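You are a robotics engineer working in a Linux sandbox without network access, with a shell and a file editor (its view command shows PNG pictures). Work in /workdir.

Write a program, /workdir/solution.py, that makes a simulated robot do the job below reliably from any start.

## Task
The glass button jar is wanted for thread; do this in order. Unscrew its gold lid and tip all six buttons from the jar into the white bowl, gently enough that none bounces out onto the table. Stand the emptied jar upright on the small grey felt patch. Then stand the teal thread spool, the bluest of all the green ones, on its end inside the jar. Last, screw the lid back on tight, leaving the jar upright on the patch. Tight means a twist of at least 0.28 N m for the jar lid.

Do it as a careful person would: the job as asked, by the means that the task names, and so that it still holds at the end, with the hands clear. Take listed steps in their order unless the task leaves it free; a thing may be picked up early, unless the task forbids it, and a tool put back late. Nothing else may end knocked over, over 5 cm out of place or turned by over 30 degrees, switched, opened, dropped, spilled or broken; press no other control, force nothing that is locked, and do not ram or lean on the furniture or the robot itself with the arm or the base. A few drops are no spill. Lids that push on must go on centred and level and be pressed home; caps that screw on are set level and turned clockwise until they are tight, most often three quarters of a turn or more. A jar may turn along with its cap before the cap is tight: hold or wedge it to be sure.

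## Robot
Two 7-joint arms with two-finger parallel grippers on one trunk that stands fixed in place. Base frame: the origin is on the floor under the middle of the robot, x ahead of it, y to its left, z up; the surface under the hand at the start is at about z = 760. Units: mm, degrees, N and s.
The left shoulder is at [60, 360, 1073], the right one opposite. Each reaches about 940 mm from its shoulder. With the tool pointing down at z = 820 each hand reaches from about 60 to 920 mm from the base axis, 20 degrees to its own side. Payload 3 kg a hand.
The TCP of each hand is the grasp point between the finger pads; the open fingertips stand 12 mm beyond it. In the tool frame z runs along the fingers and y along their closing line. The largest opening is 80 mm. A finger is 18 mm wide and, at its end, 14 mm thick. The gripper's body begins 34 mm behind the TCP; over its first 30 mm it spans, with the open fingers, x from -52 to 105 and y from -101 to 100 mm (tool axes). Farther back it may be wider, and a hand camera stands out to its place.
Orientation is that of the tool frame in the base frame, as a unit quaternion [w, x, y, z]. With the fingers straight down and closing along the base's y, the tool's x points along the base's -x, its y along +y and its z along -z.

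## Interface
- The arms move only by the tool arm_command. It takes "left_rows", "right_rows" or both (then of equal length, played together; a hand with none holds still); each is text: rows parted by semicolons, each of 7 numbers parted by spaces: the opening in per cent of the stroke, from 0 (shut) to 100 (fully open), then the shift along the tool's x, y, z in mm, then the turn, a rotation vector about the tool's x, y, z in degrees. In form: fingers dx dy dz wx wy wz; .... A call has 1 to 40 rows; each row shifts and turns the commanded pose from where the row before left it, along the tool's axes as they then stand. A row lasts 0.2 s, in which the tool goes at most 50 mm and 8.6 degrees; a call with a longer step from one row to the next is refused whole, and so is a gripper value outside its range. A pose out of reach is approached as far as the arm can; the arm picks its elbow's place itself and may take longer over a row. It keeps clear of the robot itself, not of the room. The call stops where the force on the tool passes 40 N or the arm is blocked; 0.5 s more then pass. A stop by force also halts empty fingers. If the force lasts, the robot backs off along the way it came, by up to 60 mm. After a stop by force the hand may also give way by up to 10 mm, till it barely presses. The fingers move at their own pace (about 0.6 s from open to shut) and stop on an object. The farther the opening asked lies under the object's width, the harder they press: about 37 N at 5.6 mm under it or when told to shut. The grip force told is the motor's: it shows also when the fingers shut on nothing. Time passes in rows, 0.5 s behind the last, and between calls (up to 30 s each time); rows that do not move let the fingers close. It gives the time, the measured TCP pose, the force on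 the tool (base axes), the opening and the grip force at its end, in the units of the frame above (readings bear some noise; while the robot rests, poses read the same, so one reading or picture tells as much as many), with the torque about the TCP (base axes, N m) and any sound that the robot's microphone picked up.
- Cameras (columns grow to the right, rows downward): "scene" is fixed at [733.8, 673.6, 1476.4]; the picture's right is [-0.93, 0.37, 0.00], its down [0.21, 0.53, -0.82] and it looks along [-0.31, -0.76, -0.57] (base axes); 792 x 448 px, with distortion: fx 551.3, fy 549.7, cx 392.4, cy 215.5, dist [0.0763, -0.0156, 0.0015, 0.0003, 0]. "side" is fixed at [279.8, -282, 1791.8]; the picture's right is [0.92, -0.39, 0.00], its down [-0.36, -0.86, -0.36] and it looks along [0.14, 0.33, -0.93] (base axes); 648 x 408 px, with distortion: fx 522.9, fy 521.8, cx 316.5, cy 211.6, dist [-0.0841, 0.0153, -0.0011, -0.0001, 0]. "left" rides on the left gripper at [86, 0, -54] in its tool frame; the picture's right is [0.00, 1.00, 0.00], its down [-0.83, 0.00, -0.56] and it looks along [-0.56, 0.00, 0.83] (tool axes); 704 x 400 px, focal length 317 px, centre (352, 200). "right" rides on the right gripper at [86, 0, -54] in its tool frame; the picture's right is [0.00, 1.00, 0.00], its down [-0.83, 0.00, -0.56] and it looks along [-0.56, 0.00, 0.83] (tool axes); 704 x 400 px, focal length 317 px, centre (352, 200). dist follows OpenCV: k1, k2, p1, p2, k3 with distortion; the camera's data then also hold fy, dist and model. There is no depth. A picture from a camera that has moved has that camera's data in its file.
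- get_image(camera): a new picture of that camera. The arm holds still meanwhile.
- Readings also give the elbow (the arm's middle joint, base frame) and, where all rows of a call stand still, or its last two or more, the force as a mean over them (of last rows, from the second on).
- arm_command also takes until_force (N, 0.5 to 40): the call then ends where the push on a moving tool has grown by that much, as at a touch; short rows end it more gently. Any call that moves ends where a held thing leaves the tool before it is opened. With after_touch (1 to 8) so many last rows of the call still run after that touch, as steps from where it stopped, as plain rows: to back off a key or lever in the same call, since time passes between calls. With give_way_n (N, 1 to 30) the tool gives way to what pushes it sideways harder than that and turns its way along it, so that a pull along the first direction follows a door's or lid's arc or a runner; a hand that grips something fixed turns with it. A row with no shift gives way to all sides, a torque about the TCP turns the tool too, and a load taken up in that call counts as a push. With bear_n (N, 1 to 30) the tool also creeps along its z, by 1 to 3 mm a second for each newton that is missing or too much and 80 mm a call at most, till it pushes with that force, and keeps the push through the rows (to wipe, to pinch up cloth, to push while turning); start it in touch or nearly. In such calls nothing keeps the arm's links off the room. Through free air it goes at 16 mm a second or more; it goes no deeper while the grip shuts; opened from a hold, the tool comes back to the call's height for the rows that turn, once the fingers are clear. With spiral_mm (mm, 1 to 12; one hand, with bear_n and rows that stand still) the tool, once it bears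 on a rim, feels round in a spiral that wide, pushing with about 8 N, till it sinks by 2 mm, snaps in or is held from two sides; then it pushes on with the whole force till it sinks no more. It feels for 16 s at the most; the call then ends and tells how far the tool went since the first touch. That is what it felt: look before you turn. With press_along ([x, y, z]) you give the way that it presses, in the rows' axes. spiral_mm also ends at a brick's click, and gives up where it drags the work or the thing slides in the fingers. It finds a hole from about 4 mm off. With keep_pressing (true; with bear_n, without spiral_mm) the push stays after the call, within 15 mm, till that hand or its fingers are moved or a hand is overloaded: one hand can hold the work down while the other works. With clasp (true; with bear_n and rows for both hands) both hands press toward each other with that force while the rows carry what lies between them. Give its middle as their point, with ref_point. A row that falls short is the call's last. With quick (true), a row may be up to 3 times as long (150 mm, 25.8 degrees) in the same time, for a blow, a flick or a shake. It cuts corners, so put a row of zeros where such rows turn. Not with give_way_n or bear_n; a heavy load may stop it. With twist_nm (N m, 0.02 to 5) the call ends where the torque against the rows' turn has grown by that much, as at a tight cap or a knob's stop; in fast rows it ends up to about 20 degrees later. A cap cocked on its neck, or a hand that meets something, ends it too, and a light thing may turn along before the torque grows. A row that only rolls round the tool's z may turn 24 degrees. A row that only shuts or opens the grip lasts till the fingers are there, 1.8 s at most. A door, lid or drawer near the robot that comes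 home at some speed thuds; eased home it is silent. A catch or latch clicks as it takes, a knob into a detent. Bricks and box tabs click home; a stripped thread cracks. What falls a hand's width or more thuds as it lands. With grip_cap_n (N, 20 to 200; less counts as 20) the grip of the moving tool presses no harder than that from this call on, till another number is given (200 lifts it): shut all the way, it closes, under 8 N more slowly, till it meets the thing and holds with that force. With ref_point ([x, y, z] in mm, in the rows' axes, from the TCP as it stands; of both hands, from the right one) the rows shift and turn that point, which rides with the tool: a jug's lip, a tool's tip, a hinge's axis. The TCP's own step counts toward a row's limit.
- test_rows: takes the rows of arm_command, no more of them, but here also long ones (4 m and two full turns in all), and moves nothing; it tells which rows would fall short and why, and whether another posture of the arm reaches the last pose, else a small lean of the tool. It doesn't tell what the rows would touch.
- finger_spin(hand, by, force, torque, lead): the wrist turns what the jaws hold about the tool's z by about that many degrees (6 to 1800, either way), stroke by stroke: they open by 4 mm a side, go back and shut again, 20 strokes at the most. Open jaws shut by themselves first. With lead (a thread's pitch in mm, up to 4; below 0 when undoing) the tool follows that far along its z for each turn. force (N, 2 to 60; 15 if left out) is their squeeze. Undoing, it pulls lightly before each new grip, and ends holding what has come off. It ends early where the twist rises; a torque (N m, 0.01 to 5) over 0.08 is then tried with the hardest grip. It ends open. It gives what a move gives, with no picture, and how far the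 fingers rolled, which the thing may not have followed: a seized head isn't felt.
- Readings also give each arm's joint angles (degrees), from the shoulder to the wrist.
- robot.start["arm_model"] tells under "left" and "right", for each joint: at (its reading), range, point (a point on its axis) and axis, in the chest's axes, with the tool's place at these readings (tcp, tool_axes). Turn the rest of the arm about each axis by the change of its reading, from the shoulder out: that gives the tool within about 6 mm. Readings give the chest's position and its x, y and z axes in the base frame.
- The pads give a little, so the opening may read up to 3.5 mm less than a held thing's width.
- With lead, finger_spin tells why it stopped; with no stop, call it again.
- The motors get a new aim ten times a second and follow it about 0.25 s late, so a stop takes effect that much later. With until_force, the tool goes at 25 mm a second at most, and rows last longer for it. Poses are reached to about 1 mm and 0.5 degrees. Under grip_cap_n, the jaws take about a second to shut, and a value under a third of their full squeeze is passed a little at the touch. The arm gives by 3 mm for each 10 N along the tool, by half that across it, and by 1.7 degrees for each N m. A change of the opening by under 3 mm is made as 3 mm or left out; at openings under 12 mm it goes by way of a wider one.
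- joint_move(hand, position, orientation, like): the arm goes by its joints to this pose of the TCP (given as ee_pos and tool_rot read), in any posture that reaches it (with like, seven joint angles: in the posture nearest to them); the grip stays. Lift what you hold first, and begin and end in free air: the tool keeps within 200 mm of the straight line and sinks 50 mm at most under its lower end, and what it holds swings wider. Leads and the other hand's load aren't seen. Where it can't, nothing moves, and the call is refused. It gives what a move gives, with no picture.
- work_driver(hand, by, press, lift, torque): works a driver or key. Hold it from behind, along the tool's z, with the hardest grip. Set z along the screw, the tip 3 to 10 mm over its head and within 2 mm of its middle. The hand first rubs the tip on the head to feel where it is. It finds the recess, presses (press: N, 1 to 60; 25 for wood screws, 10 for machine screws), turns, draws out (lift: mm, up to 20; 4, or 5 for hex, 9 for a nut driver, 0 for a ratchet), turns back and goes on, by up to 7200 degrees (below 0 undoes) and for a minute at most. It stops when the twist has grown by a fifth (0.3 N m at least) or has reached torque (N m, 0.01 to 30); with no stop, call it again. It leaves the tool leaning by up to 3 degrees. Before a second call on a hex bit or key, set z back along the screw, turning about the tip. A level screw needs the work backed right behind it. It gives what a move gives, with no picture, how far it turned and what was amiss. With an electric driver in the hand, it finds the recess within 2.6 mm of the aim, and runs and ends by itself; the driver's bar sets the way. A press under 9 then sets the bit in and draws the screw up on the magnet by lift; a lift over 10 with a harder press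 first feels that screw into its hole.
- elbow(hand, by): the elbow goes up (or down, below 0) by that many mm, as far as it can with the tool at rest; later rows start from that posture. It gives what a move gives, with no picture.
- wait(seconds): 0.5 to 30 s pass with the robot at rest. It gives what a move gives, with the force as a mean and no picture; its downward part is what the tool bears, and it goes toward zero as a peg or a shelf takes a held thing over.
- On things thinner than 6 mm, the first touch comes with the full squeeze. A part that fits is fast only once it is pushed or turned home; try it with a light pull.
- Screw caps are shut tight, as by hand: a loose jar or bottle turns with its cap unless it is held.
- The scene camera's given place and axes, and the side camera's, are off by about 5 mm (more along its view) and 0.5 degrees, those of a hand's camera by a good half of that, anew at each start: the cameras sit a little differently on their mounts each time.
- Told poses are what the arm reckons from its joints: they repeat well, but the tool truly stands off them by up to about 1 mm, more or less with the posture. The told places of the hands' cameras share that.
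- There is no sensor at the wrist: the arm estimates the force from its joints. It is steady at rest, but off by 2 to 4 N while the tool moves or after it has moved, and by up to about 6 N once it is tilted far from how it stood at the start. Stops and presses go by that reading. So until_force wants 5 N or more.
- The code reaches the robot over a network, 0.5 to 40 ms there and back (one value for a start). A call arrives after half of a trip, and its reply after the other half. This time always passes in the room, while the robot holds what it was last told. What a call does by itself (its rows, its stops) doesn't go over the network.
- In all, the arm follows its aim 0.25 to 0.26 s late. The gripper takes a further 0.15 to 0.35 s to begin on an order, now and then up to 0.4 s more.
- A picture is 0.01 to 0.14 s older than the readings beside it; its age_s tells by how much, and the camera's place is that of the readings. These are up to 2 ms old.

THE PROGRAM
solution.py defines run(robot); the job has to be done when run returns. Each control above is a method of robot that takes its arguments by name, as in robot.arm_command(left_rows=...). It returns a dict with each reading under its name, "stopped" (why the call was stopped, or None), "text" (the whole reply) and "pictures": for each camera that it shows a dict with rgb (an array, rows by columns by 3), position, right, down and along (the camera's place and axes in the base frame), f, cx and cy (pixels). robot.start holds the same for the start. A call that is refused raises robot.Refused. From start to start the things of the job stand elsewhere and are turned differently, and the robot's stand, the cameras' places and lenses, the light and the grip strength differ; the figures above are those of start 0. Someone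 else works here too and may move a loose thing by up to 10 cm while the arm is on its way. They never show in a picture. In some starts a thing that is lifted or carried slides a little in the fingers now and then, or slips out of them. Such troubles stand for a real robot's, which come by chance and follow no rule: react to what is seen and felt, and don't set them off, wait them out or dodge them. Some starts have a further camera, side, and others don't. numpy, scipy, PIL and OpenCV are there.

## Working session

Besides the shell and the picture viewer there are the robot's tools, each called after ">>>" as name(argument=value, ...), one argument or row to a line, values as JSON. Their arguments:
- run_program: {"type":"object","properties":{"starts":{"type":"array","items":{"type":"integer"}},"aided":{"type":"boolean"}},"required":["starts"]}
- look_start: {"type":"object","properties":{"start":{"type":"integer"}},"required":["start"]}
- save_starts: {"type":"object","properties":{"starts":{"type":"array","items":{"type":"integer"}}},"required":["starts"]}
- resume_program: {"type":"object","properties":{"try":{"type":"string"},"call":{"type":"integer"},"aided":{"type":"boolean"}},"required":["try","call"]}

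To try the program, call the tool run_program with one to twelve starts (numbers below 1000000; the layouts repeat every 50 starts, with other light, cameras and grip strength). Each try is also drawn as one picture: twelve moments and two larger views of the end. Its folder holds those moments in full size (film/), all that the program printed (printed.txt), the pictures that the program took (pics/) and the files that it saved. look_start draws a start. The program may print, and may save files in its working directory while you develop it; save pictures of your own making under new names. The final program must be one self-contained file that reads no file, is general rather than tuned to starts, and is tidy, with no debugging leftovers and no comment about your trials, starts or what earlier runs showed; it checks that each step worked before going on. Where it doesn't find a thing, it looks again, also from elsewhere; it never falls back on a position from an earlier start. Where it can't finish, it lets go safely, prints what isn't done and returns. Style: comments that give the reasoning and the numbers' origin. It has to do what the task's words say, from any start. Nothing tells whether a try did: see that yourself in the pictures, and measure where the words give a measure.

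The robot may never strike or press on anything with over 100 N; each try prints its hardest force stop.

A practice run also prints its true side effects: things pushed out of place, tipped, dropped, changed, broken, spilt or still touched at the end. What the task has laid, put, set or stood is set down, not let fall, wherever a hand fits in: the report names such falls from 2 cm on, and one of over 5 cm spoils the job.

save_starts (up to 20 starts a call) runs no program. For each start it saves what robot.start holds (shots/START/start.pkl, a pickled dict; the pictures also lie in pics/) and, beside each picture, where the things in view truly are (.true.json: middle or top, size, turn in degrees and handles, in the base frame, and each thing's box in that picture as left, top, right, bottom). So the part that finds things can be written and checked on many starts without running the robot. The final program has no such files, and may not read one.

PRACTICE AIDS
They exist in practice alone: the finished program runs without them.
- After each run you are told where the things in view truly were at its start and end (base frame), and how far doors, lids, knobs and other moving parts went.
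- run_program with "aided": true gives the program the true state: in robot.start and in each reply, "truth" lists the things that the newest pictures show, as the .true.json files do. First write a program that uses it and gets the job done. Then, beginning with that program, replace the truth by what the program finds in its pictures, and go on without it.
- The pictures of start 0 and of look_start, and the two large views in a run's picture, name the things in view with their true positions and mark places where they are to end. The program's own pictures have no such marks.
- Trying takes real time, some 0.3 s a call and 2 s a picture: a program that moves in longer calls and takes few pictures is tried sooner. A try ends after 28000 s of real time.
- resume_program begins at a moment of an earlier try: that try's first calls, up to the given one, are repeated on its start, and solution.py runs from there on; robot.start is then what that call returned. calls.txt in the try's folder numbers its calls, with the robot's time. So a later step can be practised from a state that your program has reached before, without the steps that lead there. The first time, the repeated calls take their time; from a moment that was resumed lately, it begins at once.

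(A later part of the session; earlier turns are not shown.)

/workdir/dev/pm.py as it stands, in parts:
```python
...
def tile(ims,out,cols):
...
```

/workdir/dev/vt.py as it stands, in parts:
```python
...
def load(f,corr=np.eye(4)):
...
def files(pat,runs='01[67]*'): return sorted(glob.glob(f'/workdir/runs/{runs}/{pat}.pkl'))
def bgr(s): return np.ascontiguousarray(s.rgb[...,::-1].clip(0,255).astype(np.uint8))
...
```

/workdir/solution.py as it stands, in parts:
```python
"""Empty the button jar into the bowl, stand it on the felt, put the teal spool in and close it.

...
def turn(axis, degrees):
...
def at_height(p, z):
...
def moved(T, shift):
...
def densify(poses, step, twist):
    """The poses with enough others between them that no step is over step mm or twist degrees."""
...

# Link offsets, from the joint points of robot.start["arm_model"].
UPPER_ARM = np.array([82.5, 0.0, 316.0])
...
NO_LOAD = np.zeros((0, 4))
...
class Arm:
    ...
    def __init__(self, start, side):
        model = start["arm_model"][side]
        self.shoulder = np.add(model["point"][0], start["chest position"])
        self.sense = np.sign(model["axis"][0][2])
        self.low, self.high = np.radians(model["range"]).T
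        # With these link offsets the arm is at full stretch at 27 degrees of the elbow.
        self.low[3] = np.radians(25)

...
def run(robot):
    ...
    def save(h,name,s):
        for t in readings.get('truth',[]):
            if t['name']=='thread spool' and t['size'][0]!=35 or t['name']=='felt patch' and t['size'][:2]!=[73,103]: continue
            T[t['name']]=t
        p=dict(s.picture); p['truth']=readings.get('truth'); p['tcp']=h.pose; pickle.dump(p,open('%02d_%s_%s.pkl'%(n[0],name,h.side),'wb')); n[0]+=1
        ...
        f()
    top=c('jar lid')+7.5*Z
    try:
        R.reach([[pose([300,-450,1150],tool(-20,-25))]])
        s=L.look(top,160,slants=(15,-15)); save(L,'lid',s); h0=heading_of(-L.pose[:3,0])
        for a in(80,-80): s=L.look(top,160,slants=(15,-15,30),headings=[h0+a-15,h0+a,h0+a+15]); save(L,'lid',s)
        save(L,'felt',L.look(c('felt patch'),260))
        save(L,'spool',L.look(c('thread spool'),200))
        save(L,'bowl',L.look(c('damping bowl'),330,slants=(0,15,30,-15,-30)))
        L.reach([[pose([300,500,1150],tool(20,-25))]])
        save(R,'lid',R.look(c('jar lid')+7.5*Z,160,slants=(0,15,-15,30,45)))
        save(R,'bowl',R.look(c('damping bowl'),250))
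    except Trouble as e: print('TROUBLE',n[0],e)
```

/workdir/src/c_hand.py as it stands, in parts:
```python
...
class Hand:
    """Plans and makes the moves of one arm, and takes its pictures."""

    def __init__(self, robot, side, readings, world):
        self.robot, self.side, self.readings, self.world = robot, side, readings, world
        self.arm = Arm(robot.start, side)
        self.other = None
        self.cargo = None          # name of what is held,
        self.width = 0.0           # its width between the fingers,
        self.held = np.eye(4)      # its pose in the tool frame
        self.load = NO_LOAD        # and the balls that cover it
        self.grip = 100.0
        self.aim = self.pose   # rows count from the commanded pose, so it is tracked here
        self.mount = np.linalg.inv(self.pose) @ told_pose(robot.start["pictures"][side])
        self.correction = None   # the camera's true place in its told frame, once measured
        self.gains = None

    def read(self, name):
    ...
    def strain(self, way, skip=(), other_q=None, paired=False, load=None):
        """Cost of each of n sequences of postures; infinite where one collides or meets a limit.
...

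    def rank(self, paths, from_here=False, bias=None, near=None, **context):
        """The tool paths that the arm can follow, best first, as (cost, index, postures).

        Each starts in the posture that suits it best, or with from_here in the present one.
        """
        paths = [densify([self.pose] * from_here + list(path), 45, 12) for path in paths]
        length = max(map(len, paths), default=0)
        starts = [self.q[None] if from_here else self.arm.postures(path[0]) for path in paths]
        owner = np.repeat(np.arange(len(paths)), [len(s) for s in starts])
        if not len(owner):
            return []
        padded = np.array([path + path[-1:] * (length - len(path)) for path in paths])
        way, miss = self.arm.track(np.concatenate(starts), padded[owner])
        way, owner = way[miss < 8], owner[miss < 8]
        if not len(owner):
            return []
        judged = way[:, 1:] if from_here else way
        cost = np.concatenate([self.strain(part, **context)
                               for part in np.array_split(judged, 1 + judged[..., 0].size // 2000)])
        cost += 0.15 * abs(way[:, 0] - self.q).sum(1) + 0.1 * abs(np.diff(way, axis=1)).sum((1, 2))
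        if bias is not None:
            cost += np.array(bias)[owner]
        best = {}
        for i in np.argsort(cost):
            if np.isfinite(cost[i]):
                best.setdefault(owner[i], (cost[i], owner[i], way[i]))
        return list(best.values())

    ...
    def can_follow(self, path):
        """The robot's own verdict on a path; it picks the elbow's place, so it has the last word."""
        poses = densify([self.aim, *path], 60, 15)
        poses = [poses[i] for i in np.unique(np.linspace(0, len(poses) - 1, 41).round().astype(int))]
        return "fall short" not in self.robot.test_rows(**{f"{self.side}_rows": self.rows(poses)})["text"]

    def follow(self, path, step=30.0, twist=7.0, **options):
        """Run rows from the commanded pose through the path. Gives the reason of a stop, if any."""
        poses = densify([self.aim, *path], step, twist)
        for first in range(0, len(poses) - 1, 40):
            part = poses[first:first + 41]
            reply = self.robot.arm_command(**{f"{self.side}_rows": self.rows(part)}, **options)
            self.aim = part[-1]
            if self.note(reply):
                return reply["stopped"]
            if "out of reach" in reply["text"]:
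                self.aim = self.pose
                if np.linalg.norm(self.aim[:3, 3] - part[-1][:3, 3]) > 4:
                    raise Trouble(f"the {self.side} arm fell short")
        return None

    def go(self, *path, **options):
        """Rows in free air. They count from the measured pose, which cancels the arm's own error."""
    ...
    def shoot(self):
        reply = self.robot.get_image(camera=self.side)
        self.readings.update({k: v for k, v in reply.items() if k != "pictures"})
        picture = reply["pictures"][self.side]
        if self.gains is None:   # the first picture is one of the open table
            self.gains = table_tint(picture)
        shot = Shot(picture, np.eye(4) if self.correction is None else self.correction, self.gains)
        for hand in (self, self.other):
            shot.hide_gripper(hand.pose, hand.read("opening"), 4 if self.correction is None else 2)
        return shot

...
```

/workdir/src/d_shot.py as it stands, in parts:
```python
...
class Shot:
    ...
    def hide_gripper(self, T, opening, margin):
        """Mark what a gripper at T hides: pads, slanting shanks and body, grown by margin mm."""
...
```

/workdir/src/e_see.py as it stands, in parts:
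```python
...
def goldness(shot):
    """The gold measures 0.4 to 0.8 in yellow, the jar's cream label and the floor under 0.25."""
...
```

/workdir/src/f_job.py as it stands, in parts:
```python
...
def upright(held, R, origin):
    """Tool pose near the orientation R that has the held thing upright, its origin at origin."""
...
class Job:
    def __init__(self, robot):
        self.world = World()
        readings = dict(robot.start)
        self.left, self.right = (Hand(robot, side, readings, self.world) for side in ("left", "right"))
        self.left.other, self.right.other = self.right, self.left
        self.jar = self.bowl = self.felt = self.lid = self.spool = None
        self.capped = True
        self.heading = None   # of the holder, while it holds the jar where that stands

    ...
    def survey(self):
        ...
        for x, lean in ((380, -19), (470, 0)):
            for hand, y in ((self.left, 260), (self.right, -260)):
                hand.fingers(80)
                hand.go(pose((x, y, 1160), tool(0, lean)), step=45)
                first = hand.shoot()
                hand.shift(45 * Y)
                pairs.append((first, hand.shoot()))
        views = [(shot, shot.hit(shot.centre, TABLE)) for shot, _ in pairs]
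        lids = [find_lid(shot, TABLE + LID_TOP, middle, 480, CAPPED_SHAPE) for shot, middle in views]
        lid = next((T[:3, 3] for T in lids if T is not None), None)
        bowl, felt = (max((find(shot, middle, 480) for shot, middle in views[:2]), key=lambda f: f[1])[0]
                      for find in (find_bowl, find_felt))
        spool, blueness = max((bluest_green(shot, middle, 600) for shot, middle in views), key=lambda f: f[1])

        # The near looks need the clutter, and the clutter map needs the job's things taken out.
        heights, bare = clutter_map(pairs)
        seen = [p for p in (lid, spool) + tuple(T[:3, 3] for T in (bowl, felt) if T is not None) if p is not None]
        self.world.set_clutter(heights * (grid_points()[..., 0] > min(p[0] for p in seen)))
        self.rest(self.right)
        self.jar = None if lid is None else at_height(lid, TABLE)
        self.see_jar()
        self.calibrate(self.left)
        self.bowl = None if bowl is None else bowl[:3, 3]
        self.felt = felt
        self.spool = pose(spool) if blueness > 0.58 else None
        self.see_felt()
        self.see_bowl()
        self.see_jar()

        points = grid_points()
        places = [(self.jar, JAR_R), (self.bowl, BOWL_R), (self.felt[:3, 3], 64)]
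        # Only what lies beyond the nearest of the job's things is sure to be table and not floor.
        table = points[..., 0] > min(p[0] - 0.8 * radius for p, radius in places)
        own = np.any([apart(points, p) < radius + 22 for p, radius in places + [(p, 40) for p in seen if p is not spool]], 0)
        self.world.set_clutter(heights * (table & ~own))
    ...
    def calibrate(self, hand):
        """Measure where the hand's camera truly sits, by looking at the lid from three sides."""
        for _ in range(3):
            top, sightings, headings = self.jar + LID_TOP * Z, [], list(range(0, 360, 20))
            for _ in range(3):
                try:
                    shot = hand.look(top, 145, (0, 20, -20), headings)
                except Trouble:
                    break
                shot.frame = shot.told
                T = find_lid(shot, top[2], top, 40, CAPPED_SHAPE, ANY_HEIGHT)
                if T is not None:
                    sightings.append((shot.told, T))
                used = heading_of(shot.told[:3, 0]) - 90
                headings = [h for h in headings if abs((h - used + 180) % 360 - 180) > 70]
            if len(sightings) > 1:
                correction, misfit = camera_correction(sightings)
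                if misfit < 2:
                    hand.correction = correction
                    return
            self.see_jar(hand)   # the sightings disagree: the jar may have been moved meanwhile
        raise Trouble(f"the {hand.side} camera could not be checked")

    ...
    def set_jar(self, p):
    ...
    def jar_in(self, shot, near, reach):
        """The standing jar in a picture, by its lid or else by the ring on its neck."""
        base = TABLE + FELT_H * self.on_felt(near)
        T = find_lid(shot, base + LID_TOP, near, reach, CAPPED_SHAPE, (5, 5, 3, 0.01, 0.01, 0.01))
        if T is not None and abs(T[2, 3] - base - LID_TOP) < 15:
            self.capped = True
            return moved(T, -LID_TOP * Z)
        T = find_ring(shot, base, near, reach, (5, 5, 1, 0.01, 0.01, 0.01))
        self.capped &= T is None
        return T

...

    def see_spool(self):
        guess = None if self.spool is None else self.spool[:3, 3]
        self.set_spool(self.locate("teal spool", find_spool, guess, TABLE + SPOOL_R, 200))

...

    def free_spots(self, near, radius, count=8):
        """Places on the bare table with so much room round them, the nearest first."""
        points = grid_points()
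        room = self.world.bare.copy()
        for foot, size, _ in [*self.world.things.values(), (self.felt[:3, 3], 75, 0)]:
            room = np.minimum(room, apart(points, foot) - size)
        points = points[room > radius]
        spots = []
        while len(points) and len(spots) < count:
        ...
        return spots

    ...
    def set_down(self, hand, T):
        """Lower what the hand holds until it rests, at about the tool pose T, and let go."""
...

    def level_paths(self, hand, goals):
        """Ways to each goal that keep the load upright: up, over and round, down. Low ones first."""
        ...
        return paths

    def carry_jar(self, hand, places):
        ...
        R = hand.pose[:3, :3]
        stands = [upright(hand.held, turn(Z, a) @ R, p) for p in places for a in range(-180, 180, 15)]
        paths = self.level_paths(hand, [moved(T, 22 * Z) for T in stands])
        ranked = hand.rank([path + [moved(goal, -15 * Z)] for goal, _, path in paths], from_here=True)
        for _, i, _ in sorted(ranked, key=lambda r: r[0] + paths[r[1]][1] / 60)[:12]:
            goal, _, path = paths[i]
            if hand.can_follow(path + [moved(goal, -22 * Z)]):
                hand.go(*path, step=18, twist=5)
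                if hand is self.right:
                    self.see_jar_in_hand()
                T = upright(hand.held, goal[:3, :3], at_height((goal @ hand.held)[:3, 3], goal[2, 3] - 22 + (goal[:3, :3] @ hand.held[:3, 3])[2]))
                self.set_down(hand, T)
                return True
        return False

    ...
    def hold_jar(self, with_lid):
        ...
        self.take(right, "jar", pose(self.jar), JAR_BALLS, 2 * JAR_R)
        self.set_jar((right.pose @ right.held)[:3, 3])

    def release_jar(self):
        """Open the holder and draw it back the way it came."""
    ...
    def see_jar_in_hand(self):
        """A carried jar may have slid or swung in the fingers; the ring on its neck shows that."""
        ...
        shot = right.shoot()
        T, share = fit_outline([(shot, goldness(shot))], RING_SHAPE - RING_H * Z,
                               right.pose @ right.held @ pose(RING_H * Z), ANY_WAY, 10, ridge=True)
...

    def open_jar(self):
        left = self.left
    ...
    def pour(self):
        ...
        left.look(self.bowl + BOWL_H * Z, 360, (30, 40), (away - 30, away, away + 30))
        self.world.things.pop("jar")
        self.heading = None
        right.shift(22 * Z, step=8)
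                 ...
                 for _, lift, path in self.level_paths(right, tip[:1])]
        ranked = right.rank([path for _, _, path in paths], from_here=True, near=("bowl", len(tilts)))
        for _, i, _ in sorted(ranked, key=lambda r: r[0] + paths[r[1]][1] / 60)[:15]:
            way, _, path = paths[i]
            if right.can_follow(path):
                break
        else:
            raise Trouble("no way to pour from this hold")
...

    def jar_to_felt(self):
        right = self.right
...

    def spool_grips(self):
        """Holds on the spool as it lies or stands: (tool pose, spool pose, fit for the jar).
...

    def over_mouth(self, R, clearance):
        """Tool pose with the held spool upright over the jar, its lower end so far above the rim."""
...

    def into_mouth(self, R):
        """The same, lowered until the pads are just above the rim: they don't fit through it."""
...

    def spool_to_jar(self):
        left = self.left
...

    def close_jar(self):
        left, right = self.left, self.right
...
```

```bash
cd /workdir && python3 - <<'E'
import re
def sub(f,a,b,n=1):
    s=open(f).read(); assert s.count(a)>=1,(f,a); assert n==0 or s.count(a)==n,(f,a,s.count(a)); open(f,'w').write(s.replace(a,b))
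sub('src/c_hand.py','bias=None, near=None, **context','bias=None, **context')
f='src/f_job.py'
sub(f,'''        self.set_jar((right.pose @ right.held)[:3, 3])

    def release''','''        self.jar = at_height((right.pose @ right.held)[:3, 3], self.jar[2])

    def release''')
sub(f,'''        self.world.things.pop("jar")
        self.heading = None''','''        self.heading = None''')
sub(f,'''        ranked = right.rank([path for _, _, path in paths], from_here=True, near=("bowl", len(tilts)))
        for _, i, _ in sorted(ranked, key=lambda r: r[0] + paths[r[1]][1] / 60)[:15]:
            way, _, path = paths[i]
            if right.can_follow(path):
                break
''','''        ranked = right.rank([path for _, _, path in paths], from_here=True, skip=("bowl",))
        for _, i, postures in sorted(ranked, key=lambda r: r[0] + paths[r[1]][1] / 60):
            way, _, path = paths[i]
            # The jar must clear the bowl on its way there; only while it is tipped may it dip in.
            carry = len(densify([right.pose, *path[:4]], 45, 12))
            clear = right.strain(postures[None, 1:carry]) + right.strain(postures[None, carry:], load=NO_LOAD)
            if np.isfinite(clear[0]) and right.can_follow(path):
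                break
''')
sub(f,'''        stands = [upright(hand.held, turn(Z, a) @ R, p) for p in places for a in range(-180, 180, 15)]
        paths = self.level_paths(hand, [moved(T, 22 * Z) for T in stands])
        ranked = hand.rank([path + [moved(goal, -15 * Z)] for goal, _, path in paths], from_here=True)
''','''        stands = [upright(hand.held, turn(Z, a) @ R, p) for p in places for a in range(-180, 180, 15)]
        paths = self.level_paths(hand, [moved(T, 22 * Z) for T in stands])
        ranked = hand.rank([path + [moved(goal, -15 * Z)] for goal, _, path in paths], from_here=True)
''')
sub(f,'''                hand.go(*path, step=18, twist=5)
                if hand is self.right:
                    self.see_jar_in_hand()
                T = upright(hand.held, goal[:3, :3], at_height((goal @ hand.held)[:3, 3], goal[2, 3] - 22 + (goal[:3, :3] @ hand.held[:3, 3])[2]))
                self.set_down(hand, T)
''','''                place = (goal @ hand.held)[:3, 3] - 22 * Z
                hand.go(*path, step=18, twist=5)
                if hand is self.right:
                    self.see_jar_in_hand()
                self.set_down(hand, upright(hand.held, goal[:3, :3], place))
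''')
E
cat > dev/dbg.py <<'E'


# ======== development wrapper (not part of the final program)
import pickle, time, functools, traceback, sys, os
np.set_printoptions(precision=1, suppress=True, linewidth=200)
_real_run = run
RESUME = None
EXTRA = None
def run(robot):
    logf = open('log.txt', 'w'); S = dict(n=0, calls=0, depth=0, t=0.0, truth={}, job=None, stack=[])
    def log(*a):
        print('%4d %6.1f' % (S['calls'], S['t']), '  ' * S['depth'] + ' '.join(str(x) for x in a), file=logf, flush=True)
    globals()['LOG'] = log; globals()['DBG'] = S
    def take_truth(r):
        for t in r.get('truth') or []:
            if t['name'] == 'thread spool' and t['size'][0] != 35 or t['name'] == 'felt patch' and t['size'][:2] != [73, 103]: continue
            S['truth'][t['name']] = t
    take_truth(robot.start)
    class P:
        Refused = robot.Refused
        start = robot.start
        def __getattr__(s, k):
            f = getattr(robot, k)
            def g(**kw):
                S['calls'] += 1
                try: r = f(**kw)
                except robot.Refused as e:
                    log('REFUSED', k, str(e)[:200]); raise
                S['t'] = r.get('t', S['t']); S['last'] = r
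                if k == 'get_image': take_truth(r)
                if k == 'test_rows':
                    if 'fall short' in r['text']: log('test_rows:', r['text'][:160].replace('\n', ' '))
                elif r.get('stopped'): log('STOP', k, str(r['stopped'])[:150], 'F', r['left_force'], r['right_force'])
                for line in r['text'].split('\n'):
                    if k != 'test_rows' and any(w in line for w in ('sound', 'heard', 'out of reach', 'thud', 'click')): log('TEXT', line[:160])
                return r
            return g
    def short(v):
        if isinstance(v, np.ndarray):
            if v.shape == (4, 4): return 'T%s z%s' % (v[:3, 3], (v[:3, 2] * 100).round().astype(int))
            return str(v) if v.size < 8 else 'arr'
        if isinstance(v, Hand): return v.side
        if isinstance(v, (float, np.floating)): return '%.2f' % v
        if isinstance(v, (list, tuple)): return '[%d]' % len(v) if len(v) > 3 else '(' + ','.join(short(x) for x in v) + ')'
        if isinstance(v, (int, str, bool, np.integer, np.bool_)) or v is None: return str(v)
        return '.'
    def err(name, p):
        t = S['truth'].get(name)
        return '' if t is None or p is None else 'err %s' % (np.array(p[:2]) - t['centre'][:2])
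    def trace(owner, name, brief=False):
        f = getattr(owner, name) if not isinstance(owner, dict) else owner[name]
        @functools.wraps(f)
        def g(*a, **k):
            if owner is Job: S['job'] = a[0]
            who = (a[0].side + '.') if owner is Hand else ''
            args = ' '.join(short(x) for x in a[1:])
            if not brief: log(who + name, args); S['depth'] += 1; S['stack'].append(name)
            if owner is Job and not S['stack'][:-1] and name != 'let_go':
                j = a[0]; rb = j.left.robot; j.left.robot = j.right.robot = None; sh = j.__dict__.pop('shot', None)
                pics = j.left.readings.pop('pictures', None)
                try: pickle.dump(state_of(j), open('state_%d_%s.st' % (S['calls'], name), 'wb'))
                finally: j.left.robot = j.right.robot = rb; j.shot = sh
            t0 = time.process_time()
            try: r = f(*a, **k)
            except Trouble as e:
                log('!!', name, e); raise
            finally:
                if not brief: S['depth'] -= 1; S['stack'].pop()
            dt = time.process_time() - t0
            extra = ''
            if name in ('see_jar', 'see_bowl', 'see_felt', 'see_lid', 'see_spool'):
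                j = a[0]; key = name[4:]; p = getattr(j, key); p = p[:3, 3] if p.ndim == 2 else p
                extra = '%s %s' % (p, err(dict(jar='button jar', bowl='damping bowl', felt='felt patch', lid='jar lid', spool='thread spool')[key], p))
            if name == 'calibrate': extra = short(a[1].correction)
            if name == 'fingers': extra = 'opening %.1f' % a[0].read('opening')
            if name == 'feel': extra = short(a[0].pose)
            if brief or r is not None or extra: log((who + name + ' ' + args) if brief else '<' + name, '->', short(r), extra, 'cpu %.1f' % dt if dt > 1 and brief else '')
            return r
        if isinstance(owner, dict): owner[name] = g
        else: setattr(owner, name, g)
    def state_of(j):
        d = {k: v for k, v in j.__dict__.items() if k not in ('left', 'right', 'world', 'robot')}
        hands = {h.side: {k: v for k, v in h.__dict__.items() if k not in ('robot', 'other', 'world', 'readings', 'arm')} for h in (j.left, j.right)}
        return d, hands, j.world.__dict__, dict(arm_model=robot.start.get('arm_model'), **{'chest position': robot.start.get('chest position')})
    for name, f in list(Job.__dict__.items()):
        if callable(f) and name not in QUIET and not name.startswith('__'): trace(Job, name, name in BRIEF)
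    for name in ('rank', 'fingers', 'feel', 'travel'): trace(Hand, name, True)
    for name in GLOBALS:
        if name in globals(): trace(globals(), name, True)
    shoot = Hand.shoot
    def shoot2(h):
        s = shoot(h); r = S['last']; p = dict(r['pictures'][h.side])
        p.update(truth=r.get('truth'), tcp=h.pose, other=h.other.pose, other_opening=float(h.other.read('opening')), gains=h.gains, corr=np.eye(4) if h.correction is None else h.correction, opening=float(h.read('opening')), margin=4 if h.correction is None else 2, held=h.held, other_held=h.other.held)
        name = '%03d_%s_%s.pkl' % (S['calls'], [x for x in S['stack'] if x not in ('locate',)][-1] if S['stack'] else 'x', h.side)
        pickle.dump(p, open(name, 'wb')); log('shot', name); return s
    Hand.shoot = shoot2
    proxy = P()
    try:
        if RESUME:
            d, hands, world, start = pickle.load(open(RESUME[0], 'rb'))
            S['calls'] = int(os.path.basename(RESUME[0]).split('_')[1])
            first = pickle.load(open('/workdir/dev/pics0.pkl', 'rb'))
            P.start = dict(robot.start, **{k: v for k, v in start.items() if v is not None}, pictures=first)
            robot.start.update({k: v for k, v in start.items() if v is not None})
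            job = Job(proxy); job.__dict__.update(d); job.world.__dict__.update(world)
            for h in (job.left, job.right): h.__dict__.update(hands[h.side])
            if EXTRA: return EXTRA(job, proxy)
            work(job, proxy, RESUME[1])
        else: _real_run(proxy)
    except Exception:
        print(traceback.format_exc()[-900:]); log(traceback.format_exc())
QUIET = ('on_felt', 'set_jar', 'set_lid', 'set_spool', 'level_paths', 'over_mouth', 'into_mouth', 'free_spots', 'jar_in', 'locate')
BRIEF = ('spool_grips',)
GLOBALS = ('find_lid', 'find_ring', 'find_bowl', 'find_felt', 'find_spool', 'camera_correction', 'bluest_green', 'fit_outline')
def work(job, robot, first):
    global Job
    keep = Job
    class Skip:
        def __init__(s, r): s.on = False
        def __getattr__(s, k):
            f = getattr(job, k)
            def g():
                if k == first: s.on = True
                if s.on: return f()
            return g if k in ('survey', 'open_jar', 'pour', 'jar_to_felt', 'spool_to_jar', 'close_jar') else f
    Job = Skip
    _real_run(robot)
E
cat > mk <<'E'
#!/bin/bash
# ./mk            final program;  ./mk d  with debug wrapper;  ./mk d STATEFILE STEP [extra.py]  resume
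cd /workdir
python3 - "$@" <<'P'
import sys,glob
s='\n\n'.join(open(f).read().rstrip('\n')+'\n' for f in sorted(glob.glob('src/*.py')))
a=sys.argv[1:]
if a:
    s+=open('dev/dbg.py').read()
    if len(a)>2: s+='\nRESUME=(%r,%r)\n'%('/workdir/'+a[1],a[2])
    if len(a)>3: s+=open(a[3]).read()
    if len(a)==2: s+=open(a[1]).read()
open('solution.py','w').write(s)
compile(s,'solution.py','exec')
P
python3 -m pyflakes solution.py 2>/dev/null | grep -v "imported but\|redefinition" ; wc -l solution.py
E
chmod +x mk; python3 -c "
import pickle
d=pickle.load(open('shots/0/start.pkl','rb')); pickle.dump({k:d['pictures'][k] for k in('left','right')},open('dev/pics0.pkl','wb')); print([k for k in d])"; python3 -m pyflakes --version; ./mk d
```

```text
['stopped', 'text', 't', 'left_ee_pos', 'left_tool_rot', 'left_force', 'left_moment', 'left_opening', 'left_grip_force', 'left_joint angles', 'left_elbow', 'right_ee_pos', 'right_tool_rot', 'right_force', 'right_moment', 'right_opening', 'right_grip_force', 'right_joint angles', 'right_elbow', 'chest position', 'chest axes', 'pictures', 'arm_model']
1892 solution.py
python3.13: No module named pyflakes
```

>>> run_program(
  starts=[5],
  aided=true,
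)

```text
start 5: the program ran to its end; ended at 264 s after 210 calls; force stops 0; side effects: none; picture: runs/018_start5/film.png
truly, at the start (base frame, mm): button jar middle [519.0, -11.0, 809.0], turned 168.0 degrees; damping bowl middle [385.0, -235.0, 786.0], turned 14.0 degrees; button middle [505.0, -8.0, 766.0], turned 168.0 degrees; button middle [523.0, -24.0, 766.0], turned -152.0 degrees; button middle [528.0, -1.0, 766.0], turned -112.0 degrees; button middle [510.0, -21.0, 769.0], turned -72.0 degrees; button middle [533.0, -14.0, 769.0], turned -32.0 degrees; button middle [515.0, 2.0, 769.0], turned 8.0 degrees; felt patch middle [338.0, 270.0, 761.0], turned 176.0 degrees; thread spool middle [758.0, 89.0, 778.0], turned 31.0 degrees; snap press lever middle [762.0, -260.0, 1070.0], turned to -0.0 degrees (shut 0.0, open 32.0); press ram middle [822.0, -260.0, 922.0], slid to -0.0 (shut 0.0, open 39.0); jar lid middle [519.0, -11.0, 854.0], turned 168.0 degrees; sticky tape roll middle [692.0, -333.0, 805.0], turned -8.0 degrees; snap fastener middle [691.0, -193.0, 766.0], turned -90.0 degrees; snap fastener middle [698.0, -151.0, 766.0], turned -90.0 degrees
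truly, at the end (base frame, mm): button jar middle [518.0, -14.0, 809.0], turned 168.0 degrees; damping bowl middle [385.0, -235.0, 786.0], turned 14.0 degrees; button middle [505.0, -10.0, 766.0], turned 168.0 degrees; button middle [522.0, -26.0, 766.0], turned -152.0 degrees; button middle [527.0, -3.0, 766.0], turned -112.0 degrees; button middle [509.0, -23.0, 769.0], turned -73.0 degrees; button middle [532.0, -16.0, 769.0], turned -32.0 degrees; button middle [514.0, 0.0, 769.0], turned 8.0 degrees; felt patch middle [338.0, 270.0, 761.0], turned 176.0 degrees; thread spool middle [758.0, 89.0, 778.0], turned 31.0 degrees; stitch length dial middle [644.0, 601.0, 978.0], turned to -20.0 degrees (shut -60.0, open 60.0); bobbin winder shaft middle [695.0, 590.0, 1039.0], turned to 0.0 degrees (shut 0.0, open 360.0); bobbin winder lever middle [687.0, 642.0, 1043.0], slid to 0.0 (shut 0.0, open 20.0); stitch pattern dial middle [644.0, 601.0, 895.0], turned to -60.0 degrees (shut -60.0, open 60.0); handwheel middle [705.0, 531.0, 975.0], turned to -0.0 degrees (shut 0.0, open 360.0)
truly, parts that move: snap press lever turns from 0 (shut) to 32 (open) degrees: -0 at the start, -0 to -0 on the way, -0 at the end; press ram slides from 0 (shut) to 39 (open) mm: -0 at the start, -0 to -0 on the way, -0 at the end; stitch length dial turns from -60 (shut) to 60 (open) degrees: -20 at the start, -20 to -20 on the way, -20 at the end; handwheel turns from 0 (shut) to 360 (open) degrees: -0 at the start, -0 to -0 on the way, -0 at the end; bobbin winder shaft turns from 0 (shut) to 360 (open) degrees: 0 at the start, 0 to 0 on the way, 0 at the end; lint roller drum turns from 0 (shut) to 360 (open) degrees: 0 at the start, 0 to 0 on the way, 0 at the end; stitch pattern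 dial turns from -60 (shut) to 60 (open) degrees: -60 at the start, -60 to -60 on the way, -60 at the end; bobbin winder lever slides from 0 (shut) to 20 (open) mm: 0 at the start, 0 to 0 on the way, 0 at the end
While unscrewing the lid: the left hand met something
While unscrewing the lid: the left hand met something
While unscrewing the lid: the left hand met something
While unscrewing the lid: the left hand met something
Not done: unscrewing the lid, tipping the buttons into the bowl, standing the jar on the felt, standing the spool in the jar, screwing the lid on, leaving the jar on the felt
```

```bash
cd /workdir && head -130 runs/018_start5/log.txt | cut -c1-170
```

```text
   0    0.0 survey 
   1    1.2   left.fingers 80 -> None opening 80.0 
   3    2.4   shot 003_survey_left.pkl
   5    3.3   shot 005_survey_left.pkl
   6    4.1   right.fingers 80 -> None opening 80.0 
   8    6.0   shot 008_survey_right.pkl
  10    7.0   shot 010_survey_right.pkl
  11    7.7   left.fingers 80 -> None opening 80.0 
  13    8.8   shot 013_survey_left.pkl
  15    9.8   shot 015_survey_left.pkl
  16   10.5   right.fingers 80 -> None opening 80.0 
  18   11.6   shot 018_survey_right.pkl
  20   12.5   shot 020_survey_right.pkl
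  20   12.5   fit_outline arr T[509.4  -7.3 861. ] z[  0   0 100] [6] 10 -> (T[514.3 -12.9 861. ] z[  0   0 100],1.00)  
  20   12.5   find_lid 861.00 [447.4 258.7 760. ] 480 arr -> T[514.3 -12.9 861. ] z[  0   0 100]  
  20   12.5   fit_outline arr T[513.4 -18.8 861. ] z[  0   0 100] [6] 10 -> (T[523.1 -12.5 861. ] z[  0   0 100],0.91)  
  20   12.5   find_lid 861.00 [ 449.4 -260.8  760. ] 480 arr -> T[523.1 -12.5 861. ] z[  0   0 100]  
  20   12.5   fit_outline arr T[513.1  -7.9 861. ] z[  0   0 100] [6] 10 -> (T[515.4 -13.2 861. ] z[  0   0 100],1.00)  
  20   12.5   find_lid 861.00 [689.1 260.1 760. ] 480 arr -> T[515.4 -13.2 861. ] z[  0   0 100]  
  20   12.5   fit_outline arr T[522.9 -18.3 861. ] z[  0   0 100] [6] 10 -> (T[525.4  -9.3 861. ] z[  0   0 100],0.86)  
  20   12.5   find_lid 861.00 [ 690.9 -260.3  760. ] 480 arr -> T[525.4  -9.3 861. ] z[  0   0 100]  
  20   12.5   find_bowl [447.4 258.7 760. ] 480 -> (None,0.28)  
  20   12.5   find_bowl [ 449.4 -260.8  760. ] 480 -> (T[ 386.9 -236.3  760. ] z[  0   0 100],0.64)  
  20   12.5   find_felt [447.4 258.7 760. ] 480 -> (T[333.4 268.7 763. ] z[  0   0 100],0.81)  cpu 2.3
  20   12.5   find_felt [ 449.4 -260.8  760. ] 480 -> (None,0.46)  cpu 2.2
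  20   12.5   bluest_green [447.4 258.7 760. ] 600 -> ([754.4  97.7 785. ],0.71)  
  20   12.5   bluest_green [ 449.4 -260.8  760. ] 600 -> ([674.4 204.2 785. ],0.51)  
  20   12.5   bluest_green [689.1 260.1 760. ] 600 -> ([756.1  99.1 785. ],0.72)  
  20   12.5   bluest_green [ 690.9 -260.3  760. ] 600 -> ([771.9 112.7 785. ],0.71)  
  20   12.5   rest right
  20   12.5     right.rank ((T[ 300. -500. 1150.] z[-40  14 -91])) -> ((0.34,0,[[-0.6 -0.6  0.1  2.4 -0.   1.8 -0.2]]))  
  21   21.1     right.travel [-0.6 -0.6  0.1  2.4 -0.   1.8 -0.2] T[ 300. -500. 1150.] z[-40  14 -91] -> None  
  21   21.1   see_jar 
  21   21.1     left.rank [60] -> [55]  
  22   23.1     left.travel [ 0.7  0.2  0.   2.1 -0.   0.8  0.2] T[518.9 -14.3 960.1] z[   6   -3 -100] -> None  
  23   23.1     shot 023_see_jar_left.pkl
  23   23.1     fit_outline arr T[512.3  -8.9 861. ] z[  0   0 100] [6] 10 -> (T[515.5  -9.9 861.6] z[  0   0 100],0.94)  
  23   23.1     find_lid 861.00 [514.3 -12.9 861. ] 110 arr [6] -> T[515.5  -9.9 861.6] z[  0   0 100]  
  23   23.1   <see_jar -> None [515.5  -9.9 760. ] err [-3.5  1.1] 
  23   23.1   calibrate left
  23   23.1     left.rank [54] -> [51]  
  24   24.3     left.travel [ 0.7  0.4 -0.   1.9  0.   1.   0.3] T[544.5 -19.2 934.3] z[-10   4 -99] -> None  
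  25   24.3     shot 025_calibrate_left.pkl
  25   24.3     fit_outline arr T[515.5 -11.9 861. ] z[  0   0 100] [6] 10 -> (T[515.8 -10.7 862.3] z[  0   0 100],0.93)  
  25   24.3     find_lid 861.00 [515.5  -9.9 861. ] 40 arr [6] -> T[515.8 -10.7 862.3] z[  0   0 100]  
  25   24.3     left.rank [33] -> [33]  
  27   27.5     left.travel [ 0.6  0.3 -0.   2.1  0.2  0.8  1.5] T[529.8  17.  934.3] z[ -5  -9 -99] -> None  
  28   27.5     shot 028_calibrate_left.pkl
  28   27.5     fit_outline arr T[517.5 -17.9 861. ] z[  0   0 100] [6] 10 -> (T[516.5 -15.3 861.6] z[  0   0 100],0.73)  
  28   27.5     find_lid 861.00 [515.5  -9.9 861. ] 40 arr [6] -> T[516.5 -15.3 861.6] z[  0   0 100]  
  28   27.5     left.rank [21] -> [21]  
  32   34.1     left.travel [ 0.7  0.3  0.   2.  -0.1  0.8 -1.2] T[501.3 -36.8 934.3] z[  5   9 -99] -> None  
  33   34.1     shot 033_calibrate_left.pkl
  33   34.1     fit_outline arr T[519.5 -11.9 861. ] z[  0   0 100] [6] 10 -> (T[520.4 -10.  861.7] z[  0   0 100],0.93)  
  33   34.1     find_lid 861.00 [515.5  -9.9 861. ] 40 arr [6] -> T[520.4 -10.  861.7] z[  0   0 100]  
  33   34.1     camera_correction  -> (T[-0.5  2.3  2.3] z[  0   0 100],0.45)  
  33   34.1   <calibrate -> None T[-0.5  2.3  2.3] z[  0   0 100] 
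  33   34.1   see_felt 
  33   34.1     left.rank [60] -> [45]  
  35   37.0     left.travel [ 0.8  0.4 -0.1  2.  -0.3  1.7 -0.2] T[408.5 140.9 909.4] z[-42  72 -56] -> None  
  36   37.0     shot 036_see_felt_left.pkl
  36   37.0     find_felt [333.4 268.7 760. ] 110 -> (T[339.4 266.7 763. ] z[  0   0 100],0.88)  
  36   37.0   <see_felt -> None [339.4 266.7 763. ] err [ 1.4 -3.3] 
  36   37.0   see_bowl 
  36   37.0     left.rank [60] -> [44]  
  37   39.2     left.travel [ 1.1  0.6  0.   1.3 -0.1  1.4 -0.5] T[ 388.  -232.9 1031.1] z[  0  19 -98] -> None  
  38   39.2     shot 038_see_bowl_left.pkl
  38   39.2     find_bowl [ 386.9 -236.3  811. ] 110 -> (T[ 383.9 -236.3  760. ] z[  0   0 100],0.47)  
  38   39.2   <see_bowl -> None [ 383.9 -236.3  760. ] err [-1.1 -1.3] 
  38   39.2   see_jar 
  38   39.2     left.rank [60] -> [55]  
  39   41.4     left.travel [ 0.7  0.7  0.1  1.3 -0.2  1.6 -0.2] T[543.3 -55.8 944.5] z[-22  38 -90] -> None  
  40   41.4     shot 040_see_jar_left.pkl
  40   41.4     fit_outline arr T[515.5 -15.9 861. ] z[  0   0 100] [6] 10 -> (T[518.3 -14.1 859.5] z[  0   0 100],0.88)  
  40   41.4     find_lid 861.00 [515.5  -9.9 861. ] 110 arr [6] -> T[518.3 -14.1 859.5] z[  0   0 100]  
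  40   41.4   <see_jar -> None [518.3 -14.1 760. ] err [-0.7 -3.1] 
  40   41.4   rest left
  40   41.4     left.rank ((T[ 300.  500. 1150.] z[-40 -14 -91])) -> ((0.63,0,[[-0.6 -0.6  0.1  2.4 -0.   1.8 -0.2]]))  
  42   46.5     left.travel [-0.6 -0.6  0.1  2.4 -0.   1.8 -0.2] T[ 300.  500. 1150.] z[-40 -14 -91] -> None  
  42   46.5   calibrate right
  42   46.5     right.rank [54] -> [52]  
  44   50.1     right.travel [ 0.6  0.4  0.   1.9 -0.   1.  -0. ] T[541.    6.1 933.7] z[ -8  -7 -99] -> None  
  45   50.1     shot 045_calibrate_right.pkl
  45   50.1     fit_outline arr T[520.3 -14.1 861. ] z[  0   0 100] [6] 10 -> (T[521.  -11.7 862.1] z[  0   0 100],0.87)  
  45   50.1     find_lid 861.00 [518.3 -14.1 861. ] 40 arr [6] -> T[521.  -11.7 862.1] z[  0   0 100]  
  45   50.1     right.rank [33] -> [33]  
  47   53.3     right.travel [ 0.6  0.3 -0.   2.1  0.1  0.8  1.2] T[542.1 -32.9 933.7] z[ -8   7 -99] -> None  
  48   53.3     shot 048_calibrate_right.pkl
  48   53.3     fit_outline arr T[520.3 -16.1 861. ] z[  0   0 100] [6] 10 -> (T[520.5 -14.1 862.3] z[  0   0 100],0.97)  
  48   53.3     find_lid 861.00 [518.3 -14.1 861. ] 40 arr [6] -> T[520.5 -14.1 862.3] z[  0   0 100]  
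  48   53.3     right.rank [21] -> [21]  
  51   58.8     right.travel [ 0.8  0.3 -0.1  2.1 -0.1  0.8 -1.3] T[502.4  11.7 933.7] z[  5  -9 -99] -> None  
  52   58.8     shot 052_calibrate_right.pkl
  52   58.8     fit_outline arr T[518.3 -12.1 861. ] z[  0   0 100] [6] 10 -> (T[518.7  -9.6 861.5] z[  0   0 100],0.75)  
  52   58.8     find_lid 861.00 [518.3 -14.1 861. ] 40 arr [6] -> T[518.7  -9.6 861.5] z[  0   0 100]  
  52   58.8     camera_correction  -> (T[ 0.8 -2.2 -0.2] z[  0   0 100],0.48)  
  52   58.8   <calibrate -> None T[ 0.8 -2.2 -0.2] z[  0   0 100] 
  52   58.8   rest right
  52   58.8     right.rank ((T[ 300. -500. 1150.] z[-40  14 -91])) -> ((0.72,0,[[-0.3 -0.6 -0.2  2.4 -0.1  1.8 -0. ]]))  
  54   62.1     right.travel [-0.3 -0.6 -0.2  2.4 -0.1  1.8 -0. ] T[ 300. -500. 1150.] z[-40  14 -91] -> None  
  54   62.1 open_jar 
  54   62.1   rest right
  54   62.1   see_jar 
  54   62.1     left.rank [60] -> [55]  
  56   66.9     left.travel [ 0.5  0.2  0.2  2.1 -0.   0.8 -0.3] T[521.6 -17.7 960.1] z[   3   -6 -100] -> None  
  57   66.9     shot 057_see_jar_left.pkl
  57   66.9     fit_outline arr T[516.3 -10.1 861. ] z[  0   0 100] [6] 10 -> (T[518.1 -11.5 861.5] z[  0   0 100],0.95)  
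  57   66.9     find_lid 861.00 [518.3 -14.1 861. ] 110 arr [6] -> T[518.1 -11.5 861.5] z[  0   0 100]  
  57   66.9   <see_jar -> None [518.1 -11.5 760. ] err [-0.9 -0.5] 
  57   66.9   hold_jar 
  57   66.9     rest right
  57   66.9     see_jar 
  57   66.9       left.rank [60] -> [55]  
  58   67.8       left.travel [ 0.5  0.2  0.2  2.1 -0.   0.8 -0.3] T[521.4 -15.1 960.1] z[   3   -6 -100] -> None  
  59   67.8       shot 059_see_jar_left.pkl
  59   67.8       fit_outline arr T[516.1  -9.5 861. ] z[  0   0 100] [6] 10 -> (T[518.2 -11.7 861.4] z[  0   0 100],0.95)  
  59   67.8       find_lid 861.00 [518.1 -11.5 861. ] 110 arr [6] -> T[518.2 -11.7 861.4] z[  0   0 100]  
  59   67.8     <see_jar -> None [518.2 -11.7 760. ] err [-0.8 -0.7] 
  59   67.8     holds [518.2 -11.7 760. ] True
  59   67.8       left.rank ((T[ 300.  500. 1150.] z[-40 -14 -91])) -> ((0.54,0,[[-0.6 -0.6  0.1  2.4 -0.   1.8 -0.2]]))  
  59   67.8       right.rank [36] -> [16]  
  59   67.8       left.rank ([9]) -> ((1.00,0,arr))  
  59   67.8       left.rank ([9]) -> ((1.99,0,arr))  
  59   67.8       left.rank ([9]) -> ((2.78,0,arr))  
  59   67.8       left.rank ([9]) -> ((0.99,0,arr))  
  59   67.8       left.rank ([9]) -> ((1.06,0,arr))  
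  59   67.8       left.rank ([9]) -> ((3.80,0,arr))  
  59   67.8       left.rank ([9]) -> ((1.42,0,arr))  
  59   67.8       left.rank ([9]) -> ((5.19,0,arr))  
  59   67.8       left.rank ([9]) -> ((0.81,0,arr))  
```

```bash
cd /workdir && sed -n 131,200p runs/018_start5/log.txt | grep -v "rank\|fit_outl" | cut -c1-190 | head -42
```

```text
  59   67.8     <holds -> [13]  
  59   67.8     rest left
  61   72.0       left.travel [-0.6 -0.6  0.1  2.4 -0.   1.8 -0.2] T[ 300.  500. 1150.] z[-40 -14 -91] -> None  
  62   72.7     right.fingers 80 -> None opening 80.0 
  65   77.9     right.travel [ 1.   0.4  0.   2.5 -2.   1.3 -0.2] T[437.2 -11.7 873. ] z[ 99   0 -14] -> None  
  67   77.9     shot 067_hold_jar_right.pkl
  67   77.9     find_lid 861.00 [518.2 -11.7 760. ] 60 arr [6] -> T[517.7 -12.  861.5] z[  0   0 100]  
  69   79.5     shot 069_hold_jar_right.pkl
  69   79.5     find_lid 861.00 [517.7 -12.  760. ] 60 arr [6] -> T[516.9 -11.9 862.2] z[  0   0 100]  
  71   80.6     shot 071_hold_jar_right.pkl
  71   80.6     find_lid 861.00 [516.9 -11.9 760. ] 60 arr [6] -> T[517.3 -11.9 862.1] z[  0   0 100]  
  71   80.6     descend right T[511.3 -11.9 813. ] z[ 99   0 -14]
  72   83.4       right.feel T[511.3 -11.9 813. ] z[ 99   0 -14] -> False T[511.6 -11.2 812.9] z[ 99   0 -14] 
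  73   84.1     take right jar T[517.3 -11.9 760. ] z[  0   0 100] arr 64.00
  74   85.7       right.fingers 0 -> None opening 61.6 
  75   87.2   left.fingers 80 -> None opening 80.0 
  75   87.2   lid_hand_down -40
  79   94.5     left.travel [ 0.7  0.6 -0.   1.5 -0.   1.5 -3.2] T[543.  -12.  941.8] z[-32  27 -91] -> None  
  80   94.5   shot 080_open_jar_left.pkl
  80   94.5   find_lid 861.00 [517.3 -11.5 760. ] 20 arr [6] -> None  
  80   94.5   find_ring 760.00 [517.3 -11.5 760. ] 20 [6] -> T[499.2 -19.  760. ] z[  0   0 100]  
  81   95.7   descend left T[499.9 -19.5 861.8] z[-32  27 -91] 3
  82   97.5     STOP arm_command stopped in row 6 (left hand): the force on the tool changed by as much as was asked; the commanded pose now lies on the row's line, as far along as th F [-0.
  82   97.5     left.feel T[499.9 -19.5 861.8] z[-32  27 -91] -> True T[501.  -19.5 875.7] z[-32  27 -91] 
  82   97.5     !! descend the left hand met something
  82   97.5   !! open_jar the left hand met something
  82   97.5 let_go 
  83   98.2   left.fingers 80.0 -> None opening 80.0 
  84   99.3   release_jar 
  85  100.2     right.fingers 80 -> None opening 79.6 
  86  102.7   rest left
  90  109.8     left.travel [-0.6 -0.6  0.1  2.4 -0.   1.8 -0.2] T[ 300.  500. 1150.] z[-40 -14 -91] -> None  
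  90  109.8   rest right
  93  114.6     right.travel [-0.6 -0.6  0.1  2.4 -0.   1.8 -0.2] T[ 300. -500. 1150.] z[-40  14 -91] -> None  
  93  114.6 open_jar 
  93  114.6   rest right
  93  114.6   see_jar 
  95  117.8     left.travel [ 0.5  0.2  0.2  2.1 -0.   0.8 -0.3] T[520.7 -15.  960.1] z[   3   -6 -100] -> None  
  96  117.8     shot 096_see_jar_left.pkl
  96  117.8     find_lid 861.00 [517.3 -11.5 861. ] 110 arr [6] -> T[517.5 -12.7 861.8] z[  0   0 100]  
  96  117.8   <see_jar -> None [517.5 -12.7 760. ] err [-0.5 -0.7] 
  96  117.8   hold_jar 
```

View /workdir/runs/018_start5/film.png

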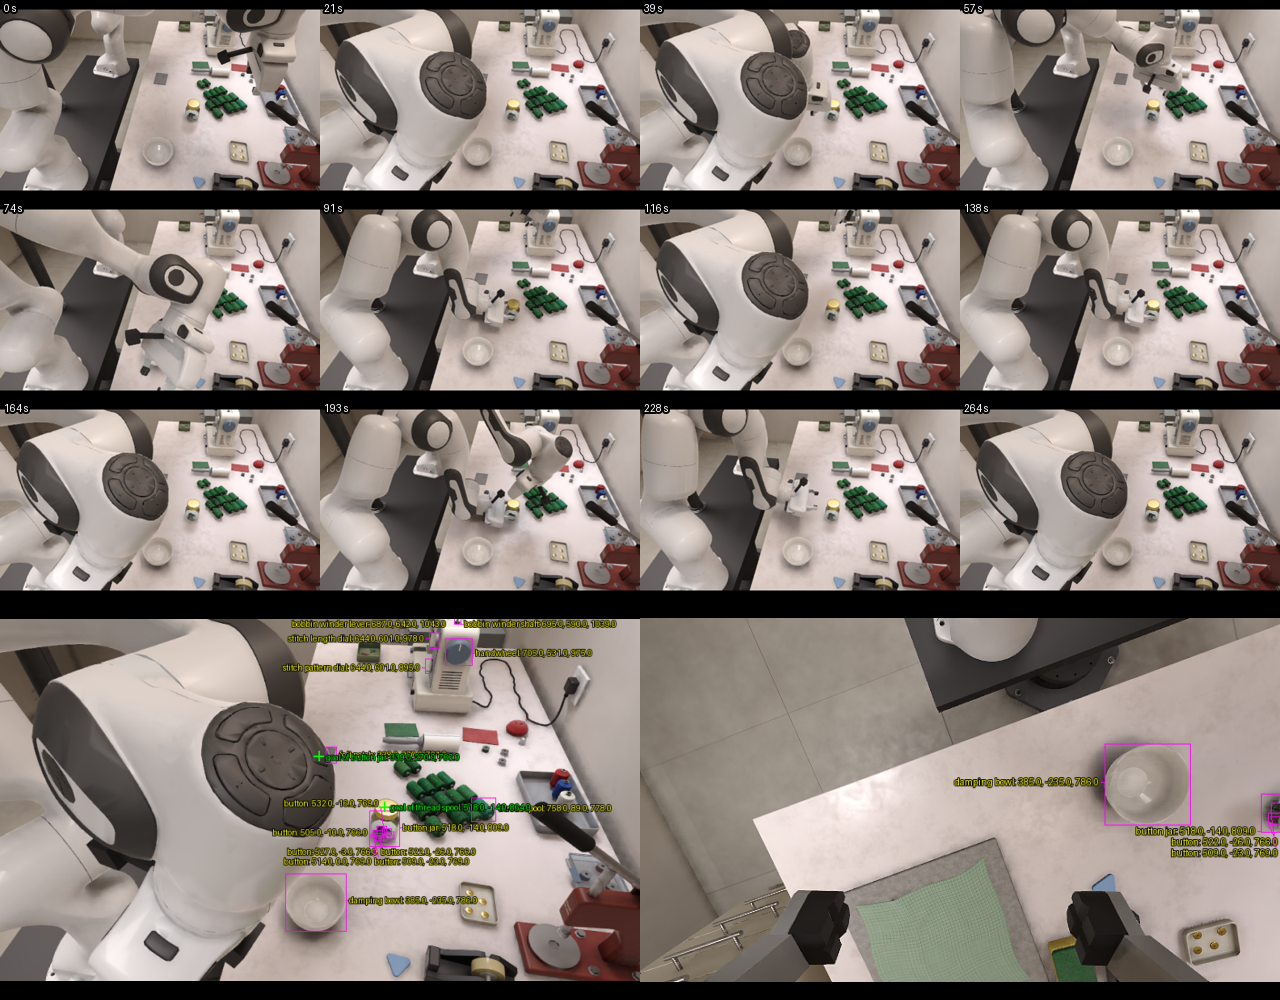

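```bash
cd /workdir && cat > /tmp/v.py <<'E'
exec(open('/workdir/dev/vt.py').read())
ims=[]
for f in files('080*','018*')+files('071*','018*'):
    s=load(f); s.hide_gripper(s.p['other'],s.p['other_opening'],2); im=bgr(s); im[s.shown==0]//=2; ims+=[im,(goldness(s)*255).astype(np.uint8)]
tile(ims,'/tmp/o.png',2)
E
python3 /tmp/v.py; grep -A8 "shot 080" runs/018_start5/log.txt | cut -c1-150
```

```text
  80   94.5   shot 080_open_jar_left.pkl
  80   94.5   fit_outline arr T[541.3 -25.5 861. ] z[  0   0 100] [6] 10 -> (T[541.3 -25.5 861. ] z[  0   0 100],0.00)  
  80   94.5   find_lid 861.00 [517.3 -11.5 760. ] 20 arr [6] -> None  
  80   94.5   fit_outline arr T[499.3 -19.  760. ] z[  0   0 100] [6] 6 -> (T[499.2 -19.  760. ] z[  0   0 100],0.98)  
  80   94.5   find_ring 760.00 [517.3 -11.5 760. ] 20 [6] -> T[499.2 -19.  760. ] z[  0   0 100]  
  81   95.7   descend left T[499.9 -19.5 861.8] z[-32  27 -91] 3
  82   97.5     STOP arm_command stopped in row 6 (left hand): the force on the tool changed by as much as was asked; the commanded pose now lies on t
  82   97.5     left.feel T[499.9 -19.5 861.8] z[-32  27 -91] -> True T[501.  -19.5 875.7] z[-32  27 -91] 
  82   97.5     !! descend the left hand met something
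```

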